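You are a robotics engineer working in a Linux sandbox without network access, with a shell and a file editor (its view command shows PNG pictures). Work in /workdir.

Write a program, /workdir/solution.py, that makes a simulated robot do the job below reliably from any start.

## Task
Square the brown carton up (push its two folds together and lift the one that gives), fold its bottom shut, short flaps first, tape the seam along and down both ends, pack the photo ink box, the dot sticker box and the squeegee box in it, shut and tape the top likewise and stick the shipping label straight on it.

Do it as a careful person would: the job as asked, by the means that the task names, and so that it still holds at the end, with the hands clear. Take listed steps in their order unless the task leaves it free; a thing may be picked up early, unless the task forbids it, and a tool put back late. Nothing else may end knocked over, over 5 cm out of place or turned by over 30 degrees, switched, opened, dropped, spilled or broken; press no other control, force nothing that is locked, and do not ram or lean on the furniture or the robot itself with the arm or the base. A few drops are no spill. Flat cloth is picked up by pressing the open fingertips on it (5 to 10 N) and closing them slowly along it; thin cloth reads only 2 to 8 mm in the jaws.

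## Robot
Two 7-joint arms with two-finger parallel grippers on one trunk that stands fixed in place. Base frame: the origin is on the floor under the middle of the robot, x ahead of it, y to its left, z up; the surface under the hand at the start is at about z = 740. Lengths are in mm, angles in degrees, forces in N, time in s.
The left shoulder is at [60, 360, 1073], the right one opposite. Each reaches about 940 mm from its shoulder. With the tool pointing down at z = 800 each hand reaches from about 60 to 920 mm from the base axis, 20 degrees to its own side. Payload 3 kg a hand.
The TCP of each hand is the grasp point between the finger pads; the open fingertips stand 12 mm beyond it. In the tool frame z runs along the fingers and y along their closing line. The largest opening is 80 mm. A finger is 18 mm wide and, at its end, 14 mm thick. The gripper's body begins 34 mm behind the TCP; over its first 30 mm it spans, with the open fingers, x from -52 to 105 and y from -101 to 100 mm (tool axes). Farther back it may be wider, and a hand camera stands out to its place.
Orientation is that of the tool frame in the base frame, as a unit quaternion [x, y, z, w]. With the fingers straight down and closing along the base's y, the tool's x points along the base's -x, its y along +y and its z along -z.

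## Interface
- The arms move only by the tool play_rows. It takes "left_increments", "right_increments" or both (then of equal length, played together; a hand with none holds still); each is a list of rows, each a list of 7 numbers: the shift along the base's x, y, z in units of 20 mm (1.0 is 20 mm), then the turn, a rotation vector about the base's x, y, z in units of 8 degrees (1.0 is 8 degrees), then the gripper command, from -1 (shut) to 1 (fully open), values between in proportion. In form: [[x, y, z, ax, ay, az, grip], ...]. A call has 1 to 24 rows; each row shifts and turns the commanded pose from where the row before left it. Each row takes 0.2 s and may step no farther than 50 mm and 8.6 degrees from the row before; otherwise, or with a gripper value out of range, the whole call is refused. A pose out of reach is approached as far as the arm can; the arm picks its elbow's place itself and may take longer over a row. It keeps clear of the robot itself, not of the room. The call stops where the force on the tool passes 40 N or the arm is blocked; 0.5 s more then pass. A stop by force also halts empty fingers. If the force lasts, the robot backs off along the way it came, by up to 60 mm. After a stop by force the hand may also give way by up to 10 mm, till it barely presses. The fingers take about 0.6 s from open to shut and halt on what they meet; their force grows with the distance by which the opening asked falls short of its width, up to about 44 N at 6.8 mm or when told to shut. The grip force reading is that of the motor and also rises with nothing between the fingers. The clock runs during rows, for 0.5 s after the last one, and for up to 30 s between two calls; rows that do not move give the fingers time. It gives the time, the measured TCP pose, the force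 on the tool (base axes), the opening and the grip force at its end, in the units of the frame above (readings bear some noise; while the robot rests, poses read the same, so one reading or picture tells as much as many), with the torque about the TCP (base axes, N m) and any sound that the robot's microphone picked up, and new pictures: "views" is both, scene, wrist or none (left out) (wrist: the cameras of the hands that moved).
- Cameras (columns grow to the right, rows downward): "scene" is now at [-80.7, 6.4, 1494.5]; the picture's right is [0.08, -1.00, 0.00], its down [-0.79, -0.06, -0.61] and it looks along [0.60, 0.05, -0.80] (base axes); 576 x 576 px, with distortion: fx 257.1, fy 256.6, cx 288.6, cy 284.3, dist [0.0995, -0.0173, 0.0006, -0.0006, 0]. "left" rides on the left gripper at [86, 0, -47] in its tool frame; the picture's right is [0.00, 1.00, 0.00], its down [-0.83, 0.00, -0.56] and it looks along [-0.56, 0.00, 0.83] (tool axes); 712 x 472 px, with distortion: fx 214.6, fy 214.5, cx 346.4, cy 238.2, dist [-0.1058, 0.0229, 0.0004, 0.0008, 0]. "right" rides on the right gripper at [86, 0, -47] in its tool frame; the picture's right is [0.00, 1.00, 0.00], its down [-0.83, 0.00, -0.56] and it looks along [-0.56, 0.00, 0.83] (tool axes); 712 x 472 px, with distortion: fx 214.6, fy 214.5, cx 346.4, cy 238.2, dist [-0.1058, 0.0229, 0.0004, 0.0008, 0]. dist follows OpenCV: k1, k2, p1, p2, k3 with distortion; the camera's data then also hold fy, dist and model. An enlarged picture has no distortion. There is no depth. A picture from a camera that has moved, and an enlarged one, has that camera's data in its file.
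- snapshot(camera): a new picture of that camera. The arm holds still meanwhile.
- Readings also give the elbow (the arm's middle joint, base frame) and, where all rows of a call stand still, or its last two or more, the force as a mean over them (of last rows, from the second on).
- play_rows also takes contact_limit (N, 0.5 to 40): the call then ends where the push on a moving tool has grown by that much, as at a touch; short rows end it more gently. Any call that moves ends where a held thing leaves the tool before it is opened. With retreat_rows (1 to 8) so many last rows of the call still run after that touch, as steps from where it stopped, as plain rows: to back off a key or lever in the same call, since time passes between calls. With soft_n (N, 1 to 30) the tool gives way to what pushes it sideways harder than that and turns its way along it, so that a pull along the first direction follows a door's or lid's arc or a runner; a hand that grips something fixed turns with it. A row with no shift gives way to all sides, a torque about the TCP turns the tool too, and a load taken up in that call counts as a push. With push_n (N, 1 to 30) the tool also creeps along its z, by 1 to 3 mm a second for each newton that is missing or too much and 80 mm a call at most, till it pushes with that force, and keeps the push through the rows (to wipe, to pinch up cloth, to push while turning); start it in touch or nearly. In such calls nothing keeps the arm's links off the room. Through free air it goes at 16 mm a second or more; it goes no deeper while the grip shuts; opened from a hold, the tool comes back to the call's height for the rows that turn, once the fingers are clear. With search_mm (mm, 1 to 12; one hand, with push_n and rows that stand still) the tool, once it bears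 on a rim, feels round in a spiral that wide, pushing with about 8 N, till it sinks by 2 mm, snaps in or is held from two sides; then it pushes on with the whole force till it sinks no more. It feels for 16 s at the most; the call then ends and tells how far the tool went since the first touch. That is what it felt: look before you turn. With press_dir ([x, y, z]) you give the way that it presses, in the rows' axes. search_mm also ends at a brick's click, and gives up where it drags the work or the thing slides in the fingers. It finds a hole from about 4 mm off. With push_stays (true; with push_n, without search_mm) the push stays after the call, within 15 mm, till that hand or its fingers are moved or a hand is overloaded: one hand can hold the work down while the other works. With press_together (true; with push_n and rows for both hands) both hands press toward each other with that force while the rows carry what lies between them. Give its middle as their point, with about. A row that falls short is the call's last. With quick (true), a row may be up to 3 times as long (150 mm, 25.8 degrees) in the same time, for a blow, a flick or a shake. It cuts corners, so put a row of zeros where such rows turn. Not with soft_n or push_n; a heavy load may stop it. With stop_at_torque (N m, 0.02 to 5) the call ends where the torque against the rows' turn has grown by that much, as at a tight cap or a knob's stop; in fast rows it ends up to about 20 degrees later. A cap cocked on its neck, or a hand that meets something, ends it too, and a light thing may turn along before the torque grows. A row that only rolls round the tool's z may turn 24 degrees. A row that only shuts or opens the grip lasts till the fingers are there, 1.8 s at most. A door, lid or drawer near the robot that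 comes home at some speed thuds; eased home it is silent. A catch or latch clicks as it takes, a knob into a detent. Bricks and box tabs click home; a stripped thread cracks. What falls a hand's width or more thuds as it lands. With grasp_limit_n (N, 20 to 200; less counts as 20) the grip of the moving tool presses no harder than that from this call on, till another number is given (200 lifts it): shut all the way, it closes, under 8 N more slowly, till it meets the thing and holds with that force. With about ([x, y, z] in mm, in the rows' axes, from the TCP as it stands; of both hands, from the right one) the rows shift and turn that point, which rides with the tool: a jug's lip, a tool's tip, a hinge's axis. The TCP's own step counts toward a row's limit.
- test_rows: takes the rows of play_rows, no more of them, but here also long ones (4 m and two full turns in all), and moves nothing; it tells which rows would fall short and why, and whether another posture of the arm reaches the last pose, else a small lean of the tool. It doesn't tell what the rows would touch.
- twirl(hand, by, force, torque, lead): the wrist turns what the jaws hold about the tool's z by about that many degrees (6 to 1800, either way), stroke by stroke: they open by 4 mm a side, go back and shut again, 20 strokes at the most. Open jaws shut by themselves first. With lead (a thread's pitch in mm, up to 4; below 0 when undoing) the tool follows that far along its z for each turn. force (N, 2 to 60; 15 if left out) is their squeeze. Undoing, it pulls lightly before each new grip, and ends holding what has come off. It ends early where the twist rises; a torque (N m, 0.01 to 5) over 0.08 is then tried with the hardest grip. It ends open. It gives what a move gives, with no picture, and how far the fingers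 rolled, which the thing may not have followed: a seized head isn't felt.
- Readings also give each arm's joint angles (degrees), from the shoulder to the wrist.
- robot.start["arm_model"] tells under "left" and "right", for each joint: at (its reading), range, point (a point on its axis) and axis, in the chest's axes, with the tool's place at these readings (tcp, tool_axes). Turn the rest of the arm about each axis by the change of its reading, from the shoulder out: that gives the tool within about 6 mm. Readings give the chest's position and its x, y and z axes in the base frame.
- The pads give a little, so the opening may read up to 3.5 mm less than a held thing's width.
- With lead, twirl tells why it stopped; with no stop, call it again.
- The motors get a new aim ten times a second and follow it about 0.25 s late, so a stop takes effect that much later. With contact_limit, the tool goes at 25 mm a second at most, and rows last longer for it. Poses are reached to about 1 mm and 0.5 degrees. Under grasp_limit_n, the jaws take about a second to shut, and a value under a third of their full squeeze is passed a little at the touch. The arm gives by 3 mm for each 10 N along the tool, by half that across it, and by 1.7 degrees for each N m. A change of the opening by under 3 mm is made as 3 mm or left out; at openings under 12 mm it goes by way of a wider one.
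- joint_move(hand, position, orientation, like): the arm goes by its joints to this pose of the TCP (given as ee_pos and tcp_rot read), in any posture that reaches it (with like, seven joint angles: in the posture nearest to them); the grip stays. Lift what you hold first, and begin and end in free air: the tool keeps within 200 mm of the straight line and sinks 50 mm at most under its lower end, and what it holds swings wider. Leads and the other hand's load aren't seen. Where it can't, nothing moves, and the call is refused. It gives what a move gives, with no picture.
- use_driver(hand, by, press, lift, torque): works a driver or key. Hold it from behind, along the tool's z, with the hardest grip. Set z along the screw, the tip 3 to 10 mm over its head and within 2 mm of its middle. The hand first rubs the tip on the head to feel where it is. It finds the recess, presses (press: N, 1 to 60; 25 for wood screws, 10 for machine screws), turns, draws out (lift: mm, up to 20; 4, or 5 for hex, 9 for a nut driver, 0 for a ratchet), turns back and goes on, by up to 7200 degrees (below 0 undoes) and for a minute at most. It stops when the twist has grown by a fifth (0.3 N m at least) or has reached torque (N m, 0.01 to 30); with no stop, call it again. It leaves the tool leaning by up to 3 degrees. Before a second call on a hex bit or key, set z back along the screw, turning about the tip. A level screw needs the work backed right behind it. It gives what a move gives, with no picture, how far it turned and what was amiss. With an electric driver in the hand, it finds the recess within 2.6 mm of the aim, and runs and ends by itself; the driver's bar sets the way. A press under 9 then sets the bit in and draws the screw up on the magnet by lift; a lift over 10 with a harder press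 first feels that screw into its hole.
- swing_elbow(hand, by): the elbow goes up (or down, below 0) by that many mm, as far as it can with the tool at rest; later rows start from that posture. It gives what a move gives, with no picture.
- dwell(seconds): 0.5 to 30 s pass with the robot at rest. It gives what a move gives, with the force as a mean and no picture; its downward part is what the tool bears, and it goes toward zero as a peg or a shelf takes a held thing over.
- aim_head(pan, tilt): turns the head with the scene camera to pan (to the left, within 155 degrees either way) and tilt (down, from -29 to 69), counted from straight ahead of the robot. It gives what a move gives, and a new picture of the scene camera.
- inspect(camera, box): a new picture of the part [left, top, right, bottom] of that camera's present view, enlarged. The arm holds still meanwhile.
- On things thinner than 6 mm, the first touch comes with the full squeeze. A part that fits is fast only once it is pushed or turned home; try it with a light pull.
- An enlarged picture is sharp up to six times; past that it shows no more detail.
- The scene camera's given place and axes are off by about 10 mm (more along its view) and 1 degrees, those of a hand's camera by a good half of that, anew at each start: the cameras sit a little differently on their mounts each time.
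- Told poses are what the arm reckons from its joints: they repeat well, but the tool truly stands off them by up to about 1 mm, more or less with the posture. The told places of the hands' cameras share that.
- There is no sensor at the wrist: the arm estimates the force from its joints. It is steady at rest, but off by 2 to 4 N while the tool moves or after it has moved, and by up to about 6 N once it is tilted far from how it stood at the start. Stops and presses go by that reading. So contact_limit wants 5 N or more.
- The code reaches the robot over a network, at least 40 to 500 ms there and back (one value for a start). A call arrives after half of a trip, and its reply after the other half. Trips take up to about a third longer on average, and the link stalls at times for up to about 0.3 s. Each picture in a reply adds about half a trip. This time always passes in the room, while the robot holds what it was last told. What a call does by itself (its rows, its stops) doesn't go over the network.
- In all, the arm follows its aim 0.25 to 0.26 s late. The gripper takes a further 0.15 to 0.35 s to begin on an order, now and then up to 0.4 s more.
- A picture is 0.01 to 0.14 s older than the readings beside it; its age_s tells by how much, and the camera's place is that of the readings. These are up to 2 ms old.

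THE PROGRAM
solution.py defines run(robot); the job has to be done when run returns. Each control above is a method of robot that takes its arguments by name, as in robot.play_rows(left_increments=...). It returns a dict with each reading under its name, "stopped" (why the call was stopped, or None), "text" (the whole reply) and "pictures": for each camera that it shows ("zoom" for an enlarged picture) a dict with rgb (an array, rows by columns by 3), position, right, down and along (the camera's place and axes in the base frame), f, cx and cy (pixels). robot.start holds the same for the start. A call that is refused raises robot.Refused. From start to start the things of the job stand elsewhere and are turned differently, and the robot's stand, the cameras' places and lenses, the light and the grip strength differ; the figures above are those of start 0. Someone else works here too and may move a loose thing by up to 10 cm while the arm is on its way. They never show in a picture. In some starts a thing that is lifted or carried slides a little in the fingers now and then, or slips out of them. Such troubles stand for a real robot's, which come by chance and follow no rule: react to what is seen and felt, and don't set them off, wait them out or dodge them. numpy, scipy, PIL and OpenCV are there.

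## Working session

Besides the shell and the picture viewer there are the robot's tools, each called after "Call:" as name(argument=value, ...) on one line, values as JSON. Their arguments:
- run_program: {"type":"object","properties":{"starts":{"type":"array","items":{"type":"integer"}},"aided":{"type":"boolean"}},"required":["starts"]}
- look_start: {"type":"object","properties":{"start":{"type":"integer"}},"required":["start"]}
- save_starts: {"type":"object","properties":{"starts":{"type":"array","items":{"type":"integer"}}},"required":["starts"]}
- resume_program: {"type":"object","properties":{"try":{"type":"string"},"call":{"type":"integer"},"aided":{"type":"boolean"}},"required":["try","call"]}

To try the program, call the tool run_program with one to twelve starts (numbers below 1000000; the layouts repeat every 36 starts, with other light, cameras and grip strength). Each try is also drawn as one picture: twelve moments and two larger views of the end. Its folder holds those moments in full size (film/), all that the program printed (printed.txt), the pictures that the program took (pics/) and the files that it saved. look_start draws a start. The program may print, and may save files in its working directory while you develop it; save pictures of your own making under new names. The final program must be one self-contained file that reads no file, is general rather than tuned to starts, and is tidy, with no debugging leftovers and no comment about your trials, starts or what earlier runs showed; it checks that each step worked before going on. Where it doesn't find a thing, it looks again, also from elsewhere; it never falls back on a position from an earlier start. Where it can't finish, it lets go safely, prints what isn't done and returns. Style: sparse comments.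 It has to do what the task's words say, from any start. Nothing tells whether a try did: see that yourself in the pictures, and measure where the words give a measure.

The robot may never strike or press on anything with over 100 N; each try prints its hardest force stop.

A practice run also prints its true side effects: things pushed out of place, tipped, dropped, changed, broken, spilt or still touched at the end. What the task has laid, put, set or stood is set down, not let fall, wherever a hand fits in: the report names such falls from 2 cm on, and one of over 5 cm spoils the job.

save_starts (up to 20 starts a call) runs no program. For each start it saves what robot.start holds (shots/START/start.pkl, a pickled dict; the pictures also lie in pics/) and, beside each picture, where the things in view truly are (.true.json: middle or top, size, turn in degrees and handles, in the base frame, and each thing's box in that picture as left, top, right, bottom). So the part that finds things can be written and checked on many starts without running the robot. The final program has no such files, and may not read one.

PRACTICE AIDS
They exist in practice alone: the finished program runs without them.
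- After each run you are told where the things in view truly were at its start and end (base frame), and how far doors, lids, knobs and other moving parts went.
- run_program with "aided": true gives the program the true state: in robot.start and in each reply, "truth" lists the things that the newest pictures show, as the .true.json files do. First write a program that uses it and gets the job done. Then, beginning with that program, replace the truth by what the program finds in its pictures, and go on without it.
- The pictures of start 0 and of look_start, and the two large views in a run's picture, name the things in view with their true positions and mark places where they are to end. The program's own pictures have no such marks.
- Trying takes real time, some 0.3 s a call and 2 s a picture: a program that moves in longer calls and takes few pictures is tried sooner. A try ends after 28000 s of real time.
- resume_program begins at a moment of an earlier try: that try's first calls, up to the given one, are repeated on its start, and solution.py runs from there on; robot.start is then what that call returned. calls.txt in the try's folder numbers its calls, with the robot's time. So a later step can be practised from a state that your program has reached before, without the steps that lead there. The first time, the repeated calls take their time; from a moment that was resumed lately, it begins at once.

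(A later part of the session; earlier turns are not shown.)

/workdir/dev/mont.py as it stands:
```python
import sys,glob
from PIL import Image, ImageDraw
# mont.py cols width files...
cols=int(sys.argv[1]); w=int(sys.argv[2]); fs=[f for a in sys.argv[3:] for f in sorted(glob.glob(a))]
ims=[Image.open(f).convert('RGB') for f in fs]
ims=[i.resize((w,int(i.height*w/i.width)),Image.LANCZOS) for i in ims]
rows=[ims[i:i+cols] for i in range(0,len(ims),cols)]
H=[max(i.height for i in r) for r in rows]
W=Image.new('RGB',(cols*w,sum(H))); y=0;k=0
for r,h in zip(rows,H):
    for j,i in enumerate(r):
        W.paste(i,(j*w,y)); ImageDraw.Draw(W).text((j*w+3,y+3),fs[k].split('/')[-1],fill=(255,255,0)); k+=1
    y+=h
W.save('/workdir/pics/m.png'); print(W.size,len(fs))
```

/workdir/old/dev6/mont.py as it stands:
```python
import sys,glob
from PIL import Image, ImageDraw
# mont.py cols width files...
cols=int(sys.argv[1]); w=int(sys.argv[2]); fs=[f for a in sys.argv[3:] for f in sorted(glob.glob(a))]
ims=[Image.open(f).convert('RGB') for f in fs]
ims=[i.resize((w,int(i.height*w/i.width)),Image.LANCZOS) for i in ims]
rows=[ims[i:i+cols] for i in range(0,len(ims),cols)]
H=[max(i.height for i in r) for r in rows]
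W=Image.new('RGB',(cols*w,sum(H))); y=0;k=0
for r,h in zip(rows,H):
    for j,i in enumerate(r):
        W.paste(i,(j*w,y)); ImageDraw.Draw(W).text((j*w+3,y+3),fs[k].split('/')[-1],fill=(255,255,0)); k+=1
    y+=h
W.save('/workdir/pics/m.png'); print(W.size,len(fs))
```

```bash
cd /workdir && export OMP_NUM_THREADS=1 OPENBLAS_NUM_THREADS=1 && python3 dev/ends.py 085 3 && cat dev/ends.py && tail -n 80 runs/085_start409/calls.txt | cut -c1-220
```

```text
import sys,glob,cv2,numpy as np
# ends.py run -> pics/m.png: the last zoom of each try
tiles=[]
for d in sorted(glob.glob('/workdir/runs/%s_start*'%sys.argv[1])):
    f=sorted(glob.glob(d+'/pics/*_zoom.png'))[-int(sys.argv[2]) if len(sys.argv)>2 else -2]
    im=cv2.resize(cv2.imread(f),(400,400),interpolation=cv2.INTER_AREA); cv2.putText(im,d[-3:]+' '+f[-12:-9],(4,16),0,0.55,(0,0,255),2); tiles.append(im)
while len(tiles)%4: tiles.append(tiles[0]*0)
cv2.imwrite('/workdir/pics/m.png',np.vstack([np.hstack(tiles[i:i+4]) for i in range(0,len(tiles),4)]))
513 764.1 s play_rows
514 765.3 s play_rows
515 766.5 s play_rows
516 768.1 s play_rows
517 769.2 s play_rows
518 770.4 s play_rows
519 772.0 s play_rows
520 773.2 s play_rows
521 774.3 s play_rows
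522 775.9 s play_rows
523 777.1 s play_rows
524 778.3 s play_rows
525 778.4 s inspect
526 778.6 s snapshot
527 778.8 s snapshot
528 779.7 s inspect
529 779.9 s snapshot
530 780.1 s snapshot
531 781.5 s play_rows
532 782.3 s play_rows
533 785.4 s joint_move
534 788.5 s joint_move
535 790.8 s joint_move
536 792.2 s play_rows
537 792.2 s inspect
538 792.4 s inspect
539 792.6 s snapshot
540 792.8 s snapshot
541 799.5 s play_rows
542 800.3 s play_rows
543 800.3 s snapshot
544 801.8 s inspect
545 802.0 s snapshot
546 802.2 s snapshot
547 803.6 s play_rows
548 804.4 s play_rows
549 808.4 s play_rows
550 809.2 s play_rows
551 809.3 s inspect
552 809.5 s inspect
553 809.6 s snapshot
554 809.8 s snapshot
555 816.4 s play_rows
556 817.2 s play_rows
557 817.3 s snapshot
558 818.7 s inspect
559 818.9 s snapshot
560 819.1 s snapshot
561 820.4 s play_rows
562 821.2 s play_rows
563 825.2 s play_rows
564 826.0 s play_rows
565 826.0 s inspect
566 826.2 s inspect
567 826.4 s snapshot
568 826.6 s snapshot
569 834.4 s play_rows
570 835.2 s play_rows
571 835.2 s snapshot
572 836.9 s inspect
573 837.1 s snapshot
574 837.3 s snapshot
575 838.6 s play_rows
576 839.4 s play_rows
577 843.5 s play_rows
578 844.3 s play_rows
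579 844.4 s inspect
580 844.5 s inspect
581 844.8 s snapshot
582 845.0 s snapshot
583 852.1 s play_rows
584 852.9 s play_rows
585 852.9 s snapshot
586 855.2 s inspect
587 855.4 s snapshot
588 855.6 s snapshot
589 857.0 s play_rows
590 857.8 s play_rows
591 861.9 s play_rows
592 862.7 s play_rows
```

View /workdir/pics/m.png

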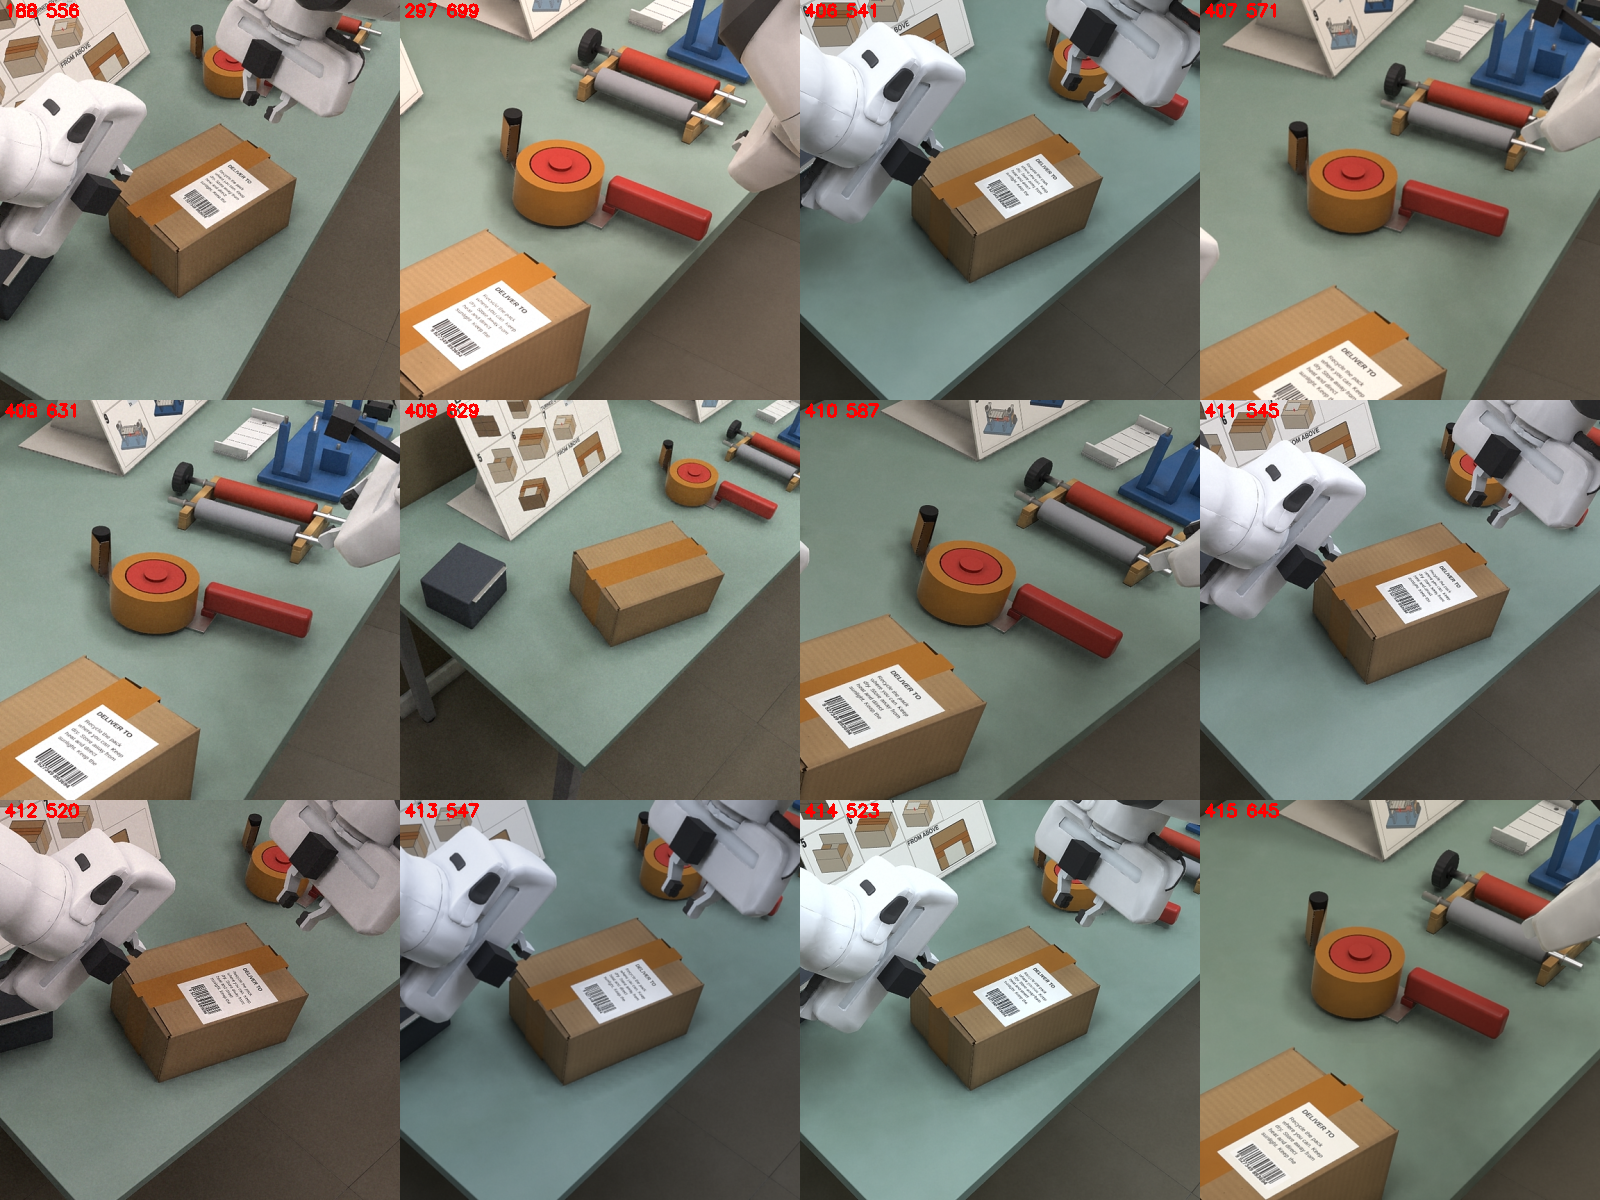

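```bash
cd /workdir && ls runs/085_start409/pics | grep png | tail -n 62 | head -40 && sed -n 465,530p runs/085_start409/calls.txt | tr '\n' ';' && cat src/30_poses.py | grep -n -A12 -E "def (label_hand|feeder_hand|lay_hand|dab_hand)"
```

```text
468_zoom.png
469_left.png
470_right.png
473_zoom.png
474_left.png
475_right.png
484_zoom.png
485_left.png
486_right.png
518_zoom.png
519_left.png
520_right.png
521_zoom.png
522_left.png
523_right.png
526_zoom.png
527_left.png
528_right.png
530_zoom.png
531_left.png
532_right.png
542_zoom.png
543_left.png
544_right.png
574_zoom.png
575_left.png
576_right.png
577_zoom.png
578_left.png
579_right.png
586_zoom.png
587_zoom.png
588_left.png
589_right.png
592_left.png
593_zoom.png
594_left.png
595_right.png
600_zoom.png
601_zoom.png
465 697.0 s play_rows;466 698.8 s play_rows;467 700.4 s play_rows;468 703.3 s play_rows;469 705.9 s play_rows;470 706.6 s play_rows;471 706.7 s inspect;472 707.0 s snapshot;473 707.1 s snapshot;474 708.0 s inspect;475 708.2 s snapshot;476 708.4 s snapshot;477 715.5 s joint_move;478 717.1 s play_rows;479 717.2 s inspect;480 717.4 s snapshot;481 717.6 s snapshot;482 719.7 s play_rows;483 719.8 s inspect;484 720.0 s snapshot;485 720.2 s snapshot;486 722.5 s play_rows;487 723.8 s play_rows;488 725.0 s play_rows;489 726.2 s play_rows;490 727.8 s play_rows;491 729.7 s play_rows;492 731.7 s play_rows;493 737.1 s play_rows;494 737.2 s inspect;495 737.5 s snapshot;496 737.7 s snapshot;497 740.6 s play_rows;498 742.1 s play_rows;499 743.3 s play_rows;500 744.9 s play_rows;501 746.5 s play_rows;502 747.6 s play_rows;503 749.2 s play_rows;504 750.8 s play_rows;505 752.4 s play_rows;506 754.7 s play_rows;507 756.3 s play_rows;508 757.5 s play_rows;509 758.6 s play_rows;510 760.2 s play_rows;511 761.4 s play_rows;512 762.6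 s play_rows;513 764.1 s play_rows;514 765.3 s play_rows;515 766.5 s play_rows;516 768.1 s play_rows;517 769.2 s play_rows;518 770.4 s play_rows;519 772.0 s play_rows;520 773.2 s play_rows;521 774.3 s play_rows;522 775.9 s play_rows;523 777.1 s play_rows;524 778.3 s play_rows;525 778.4 s inspect;526 778.6 s snapshot;527 778.8 s snapshot;528 779.7 s inspect;529 779.9 s snapshot;530 780.1 s snapshot;107:def label_hand(point,toward,pitch,side,opening):
108-    """The fingers point toward a level direction and down, one above the other, with the camera on that side."""
109-    z=toward*cos(pitch)-Z*sin(pitch)
110-    return point-12*z,frame(z,side*np.cross(Z,toward)),opening
111-
112:def feeder_hand(feeder,side,x,z,opening=0):
113-    toward=heading(feeder.yaw+90)
114-    return label_hand(feeder.middle+toward*(x-82)+Z*(LABEL_HEIGHT+z),toward,40,side,opening)
115-
116:def lay_hand(k,side,along,z,pitch=45,opening=0): return label_hand(k.at(along,-36,z),-k.left,pitch,side,opening)
117:def dab_hand(k,along,z): return tip(k.at(along+8,-36,z),lean(k.left,25),30)
118-
119-def lifted(grasp,slant,height,opening=None): return shifted(grasp,Z*height+slant*max(height-22,0),opening)
120-
121-def block_hand(block,angle,tilt,offset=0,roll=0,camera_low=False):
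122-    """A grasp from above, with the fingers tipped toward that angle from the block's length and that far from its middle."""
123-    toward=heading(block.yaw+angle); R=turn(toward,roll)@lean(toward,tilt,camera_low)
124-    depth=min(14+27*abs(sin(roll)),block.size[2]-3-9*sin(tilt)-50*abs(sin(roll)))
125-    return block.middle+Z*(block.base+block.size[2]-depth)+heading(block.yaw+squared(angle))*offset-12*R[:,2],R,80
126-
127-def pick_steps(h,block,how,out):
128-    grasp=block_hand(block,*how)
129-    return [{h:pose} for pose in (lifted(grasp,out,70),lifted(grasp,out,26),grasp,lifted(grasp,out,22,0),lifted(grasp,out,110,0))]
```

```bash
cd /workdir && P=runs/085_start409/pics && python3 dev/mont.py 3 640 $P/530_zoom.png $P/531_left.png $P/532_right.png $P/542_zoom.png $P/543_left.png $P/544_right.png $P/574_zoom.png $P/575_left.png $P/576_right.png; ls runs/085_start409/film
```

```text
(1920, 1920) 9
00_0s.png
01_47s.png
02_76s.png
03_114s.png
04_148s.png
05_220s.png
06_274s.png
07_391s.png
08_484s.png
09_664s.png
10_776s.png
11_863s.png
```

View /workdir/pics/m.png

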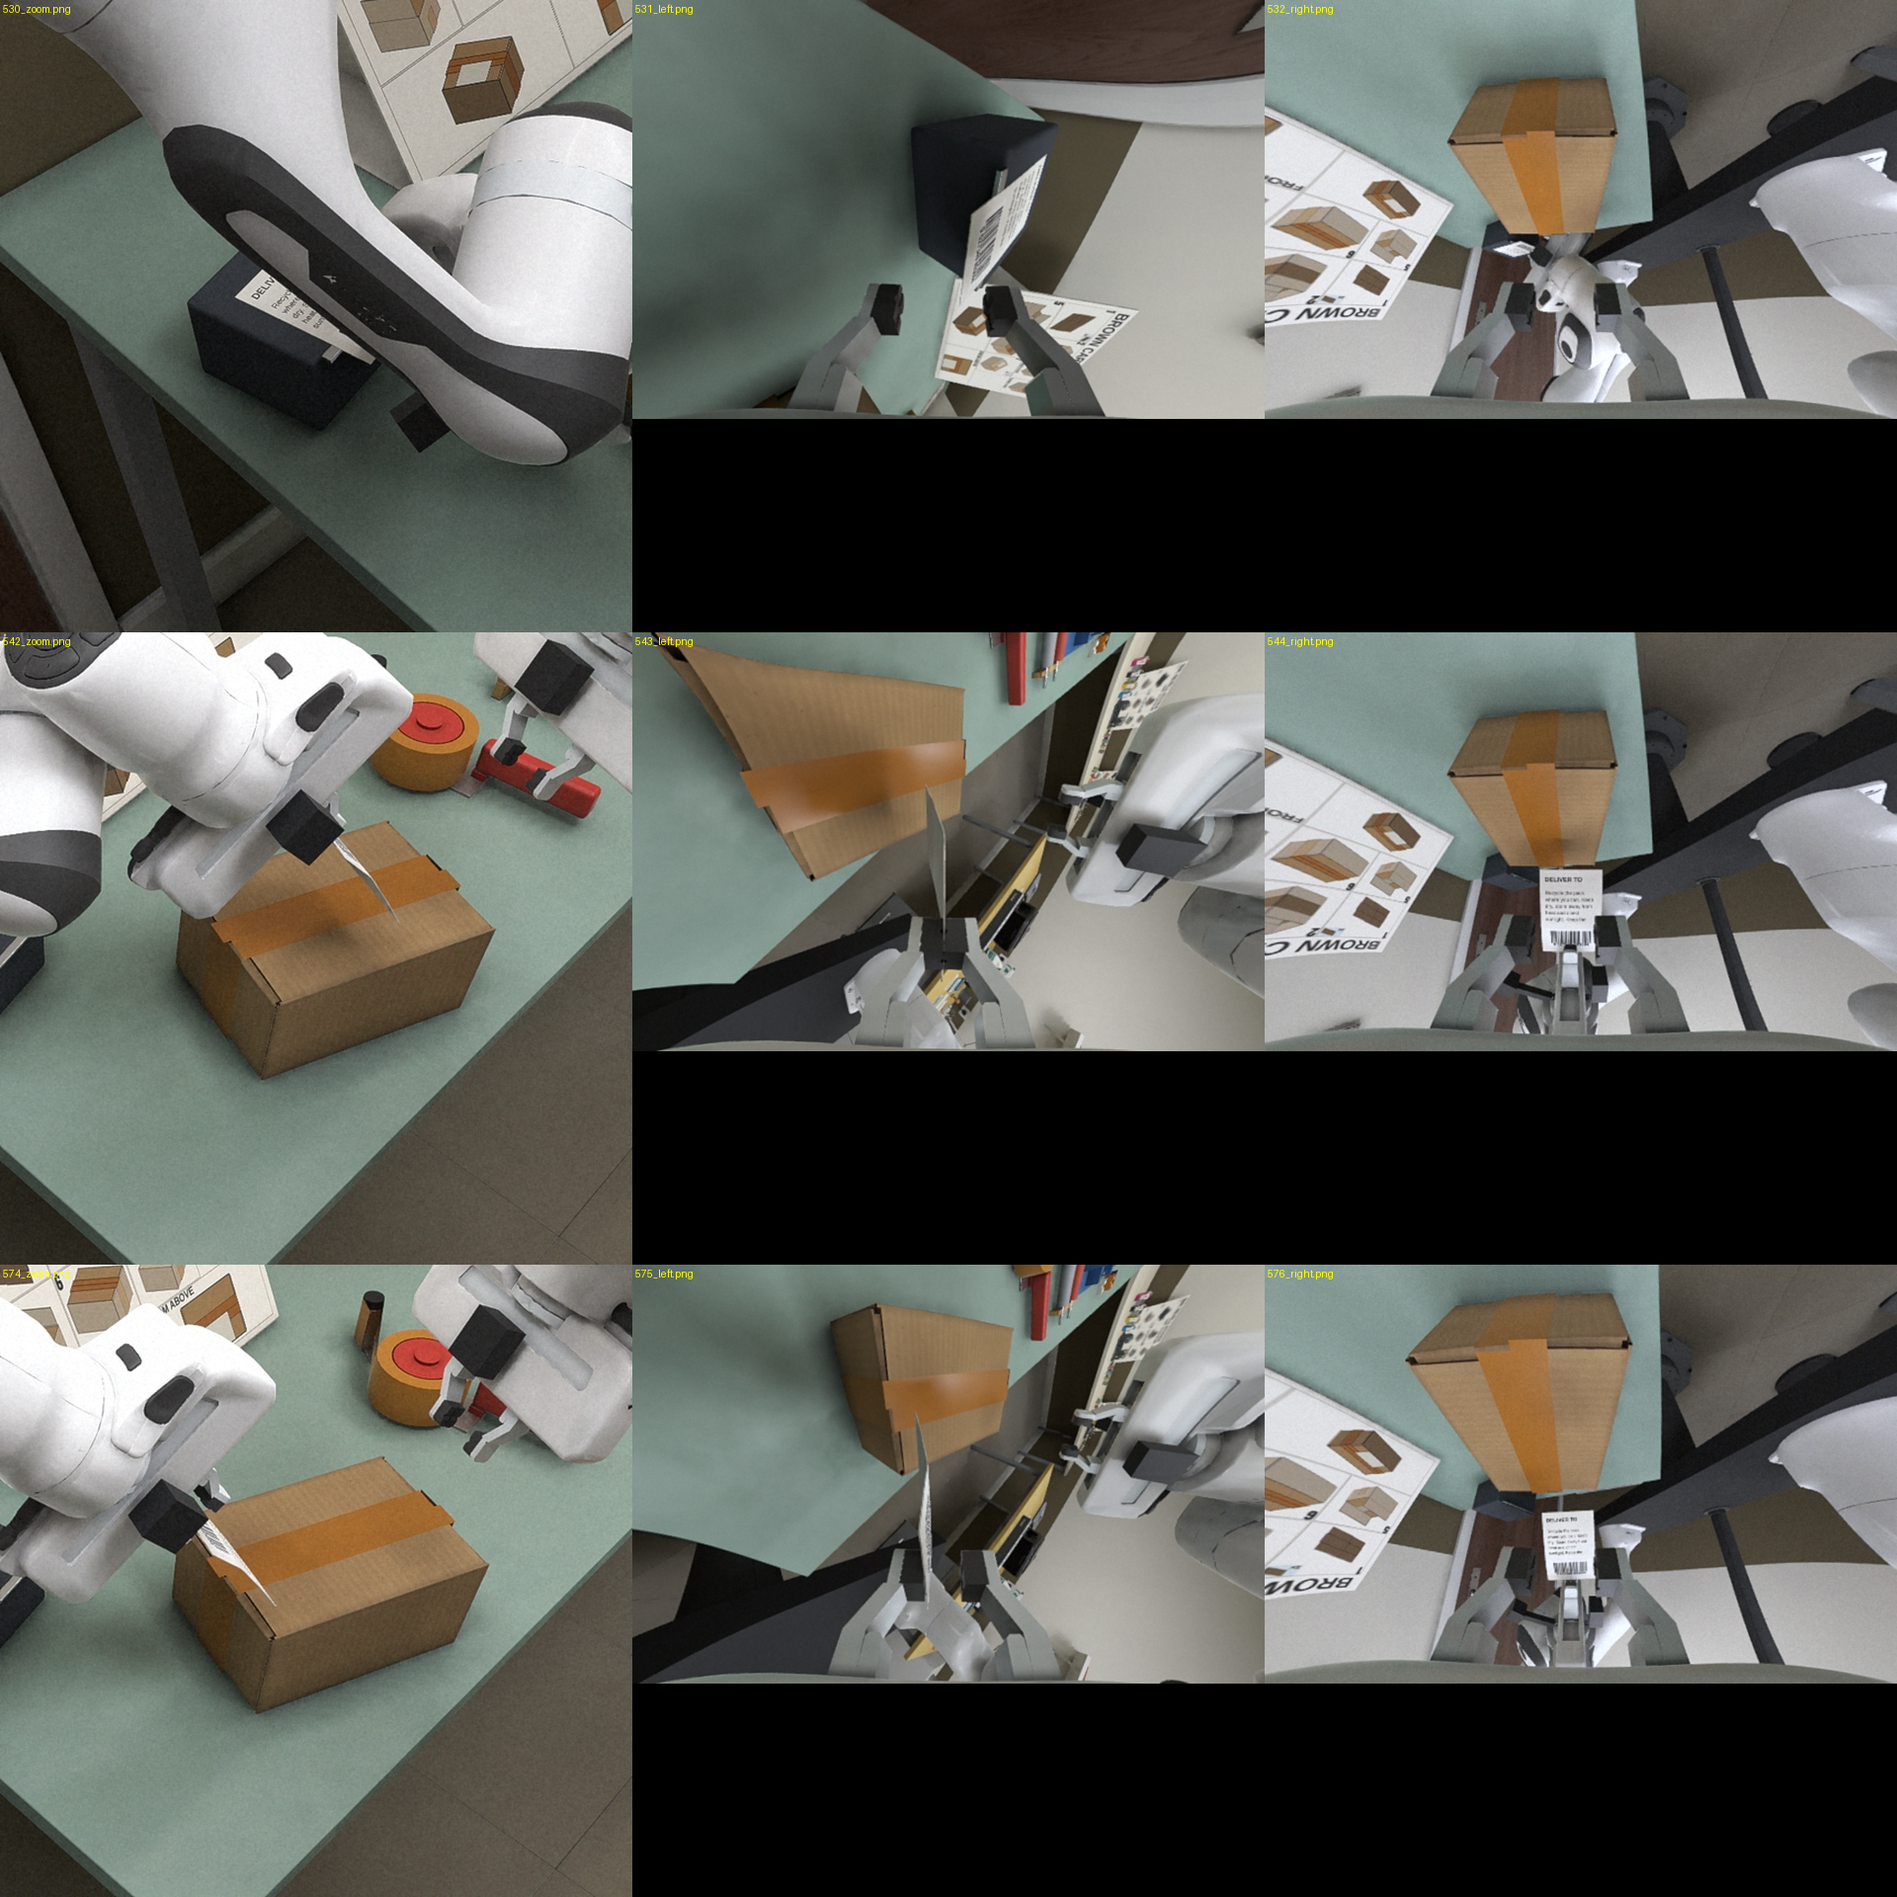

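```bash
cd /workdir && cat dev/build.py && cat src/90_run.py && ls dev && cat dev/harness.py 2>/dev/null | head -150
```

```text
import sys,glob,py_compile
src=''.join(open(f).read() for f in sorted(glob.glob('/workdir/src/*.py')))+open('/workdir/dev/harness.py').read()+''.join(open('/workdir/dev/'+f).read() for f in sys.argv[2:])
open('/workdir/solution.py','w').write(src+'\ndef run(robot): dev_run(robot,%s)\n'%(sys.argv[1] if len(sys.argv)>1 else ''))
py_compile.compile('/workdir/solution.py',doraise=True); print('built')

    # --- The order of the work ---
    def square_up(self):
        if self.carton.stance=='lying':
            if self.carton.skew<10:
                self.drag(); self.tidy()
                if clearance([pose for step in fold_steps(self.carton) for pose in step.values()],self.others())<3: self.drag()
            if self.carton.skew<25: self.open_up()
            self.stand()
        if abs(self.carton.skew-90)>=7: self.square()
    def seal(self):
        k=self.carton
        if k.flaps[:2].min()<40: self.fold_short()
        goal=self.taping_place(k.stance,k.flaps)
        if not k.near(goal,14,4): self.slide(goal)
        self.fold_long(); self.take_gun(); self.tape(); self.taped.add(k.stance); self.park_gun()
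    def shut(self):
        if self.carton.stance not in self.taped: self.seal()
        self.check_tape()
    def turn_over(self):
        if self.carton.stance=='inverted': self.flip()
    def fill(self,name):
        if name in self.packed: return
        if self.carton.flaps.max()>=-45: self.flare()
        self.pack(name)

    def let_go(self):
        """Puts back what the hands carry, opens them and draws them out of the work."""
        bot=self.bot
        with contextlib.suppress(Trouble):
            if self.grip and bot.width('right')>15: bot.go(dict(right=shifted(bot.aim['right'],Z*20)),step=10); self.park_gun()
        with contextlib.suppress(Trouble):
            if self.held and bot.width(self.held[0])>15: bot.ready([dict([self.held[:1]+(shifted(self.held[1],Z*60),)])],self.ceiling); self.set_down(*self.held)
        holding=[h for h in HANDS if bot.aim[h][2]==0 and bot.width(h)>0.8]
        with contextlib.suppress(Trouble):
            if holding: bot.go({h:shifted(bot.aim[h],Z*(TABLE+30-bot.aim[h][0][2])) for h in holding},contact_limit=7)
        with contextlib.suppress(Trouble):
            if holding: bot.go({h:shifted(bot.aim[h],0,min(80,bot.width(h)+30)) for h in holding},hold=2)
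        self.hold_gun(None); self.held=None
        for h in HANDS:
            p,R,_=pose=bot.aim[h]; out=Z*(10+60*max(R[2,2],0))-60*R[:,2]
            with contextlib.suppress(Trouble): bot.go({h:shifted(pose,out*(p[2]<self.ceiling))},step=15,grasp_limit_n=200)
    def find_again(self):
        """Looks round, from more and more places, till everything is accounted for."""
        lost={thing.name:thing.faces() for thing in [*self.blocks.values(),self.gun]}; views=[]
        lost[Carton.name]=[self.carton]+[self.goal]*(self.goal not in (None,self.carton))
        things={thing.name:thing for thing in [*self.blocks.values(),self.gun,self.carton]}
        for more in self.tour():
            views+=more
            for name,shapes in list(lost.items()):
                found=self.seek(shapes,views)
                if found: vars(things[name]).update(vars(found)); del lost[name]
            if not lost: return
        for name in set(lost)&set(ITEMS):
            if self.shows_inside(name,views): del lost[name],self.blocks[name]; self.packed[name]=0
        expect(not lost,'not in view: '+', '.join(lost))
    def recover(self):
        self.let_go()
        if self.carton: self.find_again()
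        if self.gun_rest: self.restore_gun()
    def steps(self):
        steps=[('find the things',self.survey),('square the carton up',self.square_up),('shut and tape the bottom',self.shut),('turn the carton over',self.turn_over)]
        steps+=[(f'pack the {name}',functools.partial(self.fill,name)) for name in ITEMS]
        return steps+[('shut and tape the top',self.shut),('stick the label on',self.label),('put the tape gun back',self.return_gun)]
    def work(self):
        """Takes the steps in turn, each a few times if need be, and returns those that are left undone."""
        steps=self.steps()
        while steps and self.troubles<5:
            try:
                if self.troubles: self.recover()
                steps[0][1](); del steps[0]; self.troubles=0
            except Exception as trouble:
                print(f'Trying to {steps[0][0]}: {trouble}'); self.troubles+=1
        return [name for name,_ in steps]

def run(robot):
    job=Job(robot); undone=job.work()
    if undone: job.let_go()
    with contextlib.suppress(Trouble): job.bot.ready([ASIDE],job.ceiling)
    print('Not done: '+'; '.join(undone) if undone else 'The carton is packed, taped and labelled.')
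bik.py
build.py
cam.py
col.py
corners.json
ed.py
ends.py
fake.py
final.py
harness.py
kin.py
layouts.json
lg.py
lib0.py
lint.py
log.sh
looks.py
mc.py
mk.sh
mont.py
off.py
over.py
plan.py
see.py
show.py
sim.py
t1.py
t2.py
t3.py
t4.py
tc.json
x_gun.py
x_label.py
x_lim.py
x_open.py
x_pry.py
z.sh

import json,pickle,time,copy,traceback
T00=time.time()
def note(*a):
    with open('dev.txt','a') as f: print(*a,file=f)
def rr(v,n=0): return np.round(np.asarray(v,float),n).tolist() if n else np.round(np.asarray(v,float)).astype(int).tolist()
def things(r):
    t=r.get('truth',[]); t=t['things'] if isinstance(t,dict) else t
    return {x['name']:x for x in t}
class Count:
    def __init__(s,r,n): s.r=r; s.n=n; s.start=r.start; s.Refused=r.Refused; s.truth={}; s.fresh={}
    def __getattr__(s,k):
        f=getattr(s.r,k)
        def g(**kw):
            try: x=f(**kw)
            except s.Refused as e: note(s.n,k,'REFUSED',e); raise
            s.n+=1; s.fresh.update(things(x) if x.get('pictures') else {})
            if 'left_ee_pos' in x:
                hs=[h for h in HANDS if h+'_increments' in kw or kw.get('hand')==h]
                who=[q.name+':%d'%q.lineno for q in traceback.extract_stack() if q.name in STAGE_NAMES][-1:]
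                note(s.n,k[:4],'t%.0f'%x['t'],*who,*['%s%s e%s F%s M%s w%.1f q%s'%(h[0],rr(x[h+'_ee_pos']),rr(x[h+'_ee_pos']-(vec(*kw['position']) if 'position' in kw else s.bot.aim[h][0]),1),rr(x[h+'_wrist_force']),rr(x[h+'_torque'],2),x[h+'_grip_width'],rr(x[h+'_joint angles'])) for h in hs],x.get('heard',''),x['stopped'] or '')
            return x
        return g
def true_carton(T,k):
    """Best effort reading of the truth into a copy of the carton."""
    k=copy.deepcopy(k); g=lambda n:T.get('brown carton '+n); c=T.get('brown carton')
    if g('left wall'): k.skew=g('left wall')['now']
    elif g('back wall'): k.skew=180-g('back wall')['now']
    sk=k.skew
    if c: k.yaw+=wrap(c['yaw']-k.yaw,180)
    u,v=-k.left,k.far
    if k.stance=='lying':
        if c: k.middle=on_table(c['centre'])
        return k
    sg=1 if k.stance=='inverted' else -1
    if sg<0: k.skew=180-sk
    side=75*(u*cos(k.skew)+v*sin(k.skew))+1.75*v; est=[]
    if c: est.append(on_table(c['centre'])+sg*side)
    if g('back wall'): est.append(on_table(g('back wall')['centre'])-sg*side)
    if est: k.middle=np.mean(est,0)
    end='bottom' if sg>0 else 'top'
    for i,n in enumerate(('left','right','back','front') if sg>0 else ('left','right','front','back')):
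        if g('%s %s flap'%(n,end)): k.flaps[i]=g('%s %s flap'%(n,end))['now']
    return k
def say(k): return '%s %s yaw%.1f sk%.0f %s'%(k.stance[:3],rr(k.middle[:2],1),k.yaw,k.skew,rr(k.flaps))
def fill(job,L):
    job.corner=vec(*L['corner']); job.along,job.back=heading(-45),heading(45); job.carton=Carton(L['carton'],L['carton'][2])
    for n,a in zip(SIZES,('ink','dot','squeegee','feeder')): job.blocks[n]=(Feeder if a=='feeder' else Block)(n,L[a],L[a][2])
    job.gun=Gun(job.corner+vec(622,-399,0),50); furnish(job)
def furnish(job):
    keep=table_corner; globals()['table_corner']=lambda v:(job.corner,bearing(job.along)); job.find_table(None); globals()['table_corner']=keep
def true_thing(T,x):
    if isinstance(x,Carton): return true_carton(T,x)
    x=x.like(); t=T.get('red tape gun' if isinstance(x,Gun) else 'shipping label' if isinstance(x,Label) else x.name)
    if t: x.middle=vec(*t['centre']) if isinstance(x,Label) else on_table(t['handles'][0] if isinstance(x,Gun) else t['centre']); x.yaw+=wrap(t['yaw']-x.yaw,x.PERIOD); x.tilt=t['tilt']; return x
STEPS=['drag','tidy','open_up','stand','square','fold_short','fold_long','take_gun','tape','park_gun','check_tape','flip','flare','pack_all','fold_short','slide_top','fold_long','take_gun','tape','park_gun','check_tape','label','return_gun']
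FINE=set(STEPS)-{'pack_all','slide_top'}|{'pack','survey','recover','slide'}
STAGE_NAMES=FINE|{'pick','move_gun','restage','roll','stroke','set_down','let_go','tour','lay_gun','lay_strip'}
def pack_all(job):
    for name in ITEMS: job.pack(name)
Job.pack_all=pack_all
Job.slide_top=lambda j:j.slide(j.taping_place('upright',j.carton.flaps))
def project(pic,P):
    P=np.asarray(P,float); d=P-np.array(pic['position']); w=d@np.array(pic['along'])
    x,y=d@np.array(pic['right'])/w,d@np.array(pic['down'])/w
    k1,k2=pic.get('dist',np.zeros(5))[:2]; r=x*x+y*y; g=1+k1*r+k2*r*r
    return np.stack([pic['f']*x*g+pic['cx'],pic['f']*y*g+pic['cy']],-1)
def thaw(v):
    if isinstance(v,dict) and '_c' in v: c=globals()[v['_c']]; o=c.__new__(c); o.__dict__.update(copy.deepcopy({a:b for a,b in v.items() if a!='_c'})); return o
    return {a:thaw(b) for a,b in v.items()} if isinstance(v,dict) else v
def freeze(v):
    if isinstance(v,Thing): return dict(copy.deepcopy(v.__dict__),_c=type(v).__name__)
    return {a:freeze(b) for a,b in v.items()} if isinstance(v,dict) else v
def stage(): return ([q.name for q in traceback.extract_stack() if q.name in STAGE_NAMES] or ['?'])[-1]
def versus(T,x):
    if not T or isinstance(x,HeldGun): return ''
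    t=true_thing(T,x)
    if t is None: return 'no truth'
    e='err%s %.1f'%(rr(((x.middle-t.middle)@spin(t.yaw))[:2],1),wrap(x.yaw-t.yaw,180))
    return e+(' sk%.0f fl%s tilt%s'%(x.skew-t.skew,rr(x.flaps-t.flaps),T.get('brown carton',{}).get('tilt')) if isinstance(x,Carton) else ' tilt%s'%t.tilt)
def dev_run(robot,resume=None,stop=None,then=None,only=None):
    """resume: (run folder, call number of a checkpoint); stop: (fine step, count)"""
    S=pickle.load(open('/workdir/runs/%s/step%03d.pkl'%resume,'rb')) if resume else None
    r=Count(robot,S['n'] if S else 0); G=globals()
    if S: r.start=dict(S['start'],**{a:v for a,v in (r.start if 'left_ee_pos' in r.start else r.dwell(seconds=0.5)).items() if a!='pictures'})
    start=S['start'] if S else {a:r.start[a] for a in ('arm_model','chest position','pictures')}; start['pictures']={'scene':start['pictures']['scene']}
    state=dict(top=S['top'] if S else 0,done=list(S['done']) if S else [],skip=list(S['done']) if S else [],count={})
    view0=Eye.view
    def view(s,camera,picture):
        v=view0(s,camera,picture); v.raw=picture; v.last={a:x for a,x in s.bot.last.items() if a not in('pictures','truth')}; return v
    Eye.view=view
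    def dump(tag,V,guess=None):
        pickle.dump(dict(tag=tag,shots=[(v.camera,v.raw) for v in V],truth=r.fresh,guess=freeze(guess),last=V[0].last,mounts=job.eye.mounts,tones=job.eye.tones),open('look%03d.pkl'%r.n,'wb')); return V
    views0=Eye.views
    def views(s,thing,*a): r.fresh={}; return dump(stage(),views0(s,thing,*a),thing)
    Eye.views=views; tour0=Job.tour
    def tour(s):
        r.fresh={}
        for V in tour0(s): yield dump('tour',V)
    Job.tour=tour; locate0=locate
    def located(thing,V):
        m=locate0(thing,V); x=m.thing
        note('   look',r.n,say(x) if isinstance(x,Carton) else '%s %s yaw%.1f'%(x.name,rr(x.middle[:2],1),x.yaw),'moved',rr((x.middle-thing.middle)[:2]),rr(x.yaw-thing.yaw),'| %d/%d %s'%(m.agree,m.belied,'sure' if m.sure else 'WRONG' if m.wrong else 'UNSURE'),versus(r.fresh,x)); return m
    G['locate']=located; seek0=Job.seek
    def seek(s,shapes,V):
        x=seek0(s,shapes,V); note('   seek',shapes[0].name,x and (say(x) if isinstance(x,Carton) else rr(np.r_[x.middle[:2],x.yaw,getattr(x,'size',[])]),versus(r.fresh,x))); return x
    Job.seek=seek; grip0=Job.look_at_grip
    def look_at_grip(s):
        grip0(s); p,R,_=s.bot.pose('right'); t=r.fresh.get('red tape gun'); m,A=HeldGun((p,R),s.grip).pose()
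        note('   grip',rr(s.grip[0],1),'turn %.1f'%Rotation.from_matrix(s.grip[1]@Gun.GRIP[1].T).as_rotvec(degrees=True)[1],*(['true handle',rr((vec(*t['handles'][0])-m)@A,1),'centre',rr((vec(*t['centre'])-m)@A,1)] if t else []))
    Job.look_at_grip=look_at_grip
    for fn in ('shares','area_within'):
        def logged(*a,f=G[fn],fn=fn):
            x=f(*a); x=list(x) if fn=='shares' else x; note('  ',fn,rr(x,2)); return x
        G[fn]=logged
    job=Job(r); bot=r.bot=job.bot; enter=bot.enter
    def loud(plan): plan and note('   plan %.0f'%plan.score,plan.order,*['%s:%s%.0f'%(h[0],'g' if w.glide else 'j' if h in plan.entry else '-',w.score) for h,w in plan.ways.items()]); enter(plan)
    bot.enter=loud
    if S:
        job.__dict__.update(thaw(S['job'])); job.gun_rest=job.gun_rest or job.gun_home and job.gun.like(); bot.aim=S['aim']; bot.arm['right'].load=S['load']; job.eye.tones=S['tones']; furnish(job)
        for c,m in S['mounts'].items(): job.eye.mounts[c][:]=m
    class Stop(BaseException): pass
    def checkpoint():
        try: checkpoint0()
        except Exception as e: note('NO CHECKPOINT',repr(e))
    def checkpoint0():
        pickle.dump(dict(n=r.n,start=start,top=state['top'],done=state['done'],aim=bot.aim,last={a:x for a,x in bot.last.items() if a not in('pictures','truth')},load=bot.arm['right'].load,mounts=job.eye.mounts,tones=job.eye.tones,job=freeze({a:v for a,v in job.__dict__.items() if a not in FINE|{'bot','eye','steps','views'}})),open('step%03d.pkl'%r.n,'wb'))
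    def wrap_step(name):
        f=getattr(job,name)
        def g(*a):
            if name in state['skip']: state['skip'].remove(name); return
            state['skip']=[]
            if name=='recover': state['done']=[]; checkpoint()
            try: f(*a)
            except Exception as t:
                if not isinstance(t,Trouble): note('   EXC',traceback.format_exc()); print('EXC',end=' ')
                note('   TROUBLE',r.n,name,t); print('[%d %s]'%(r.n,name),end=' '); raise
            state['done'].append(name); checkpoint(); note('==',name,*a,'call',r.n,'real %.0f'%(time.time()-T00),say(job.carton) if job.carton else '')
            if name=='survey': note('   survey',*['%s %s;'%(x.name[:6],versus(r.fresh,x)) for x in (job.carton,job.gun,*job.blocks.values())],rr(job.corner),'%.1f'%bearing(job.along))
            state['count'][name]=state['count'].get(name,0)+1
            if stop==(name,state['count'][name]): raise Stop
        setattr(job,name,g)
    for name in FINE: wrap_step(name)
    def top(i,f):
        def g(): f(); state.update(top=i+1,done=[],skip=[])
        return g
    steps=[(n,top(i,f)) for i,(n,f) in enumerate(job.steps())][state['top']:]; job.steps=lambda:steps
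    G['Job']=lambda robot:job
    try: only(job) if only else main(r)
    except Stop: pass
```

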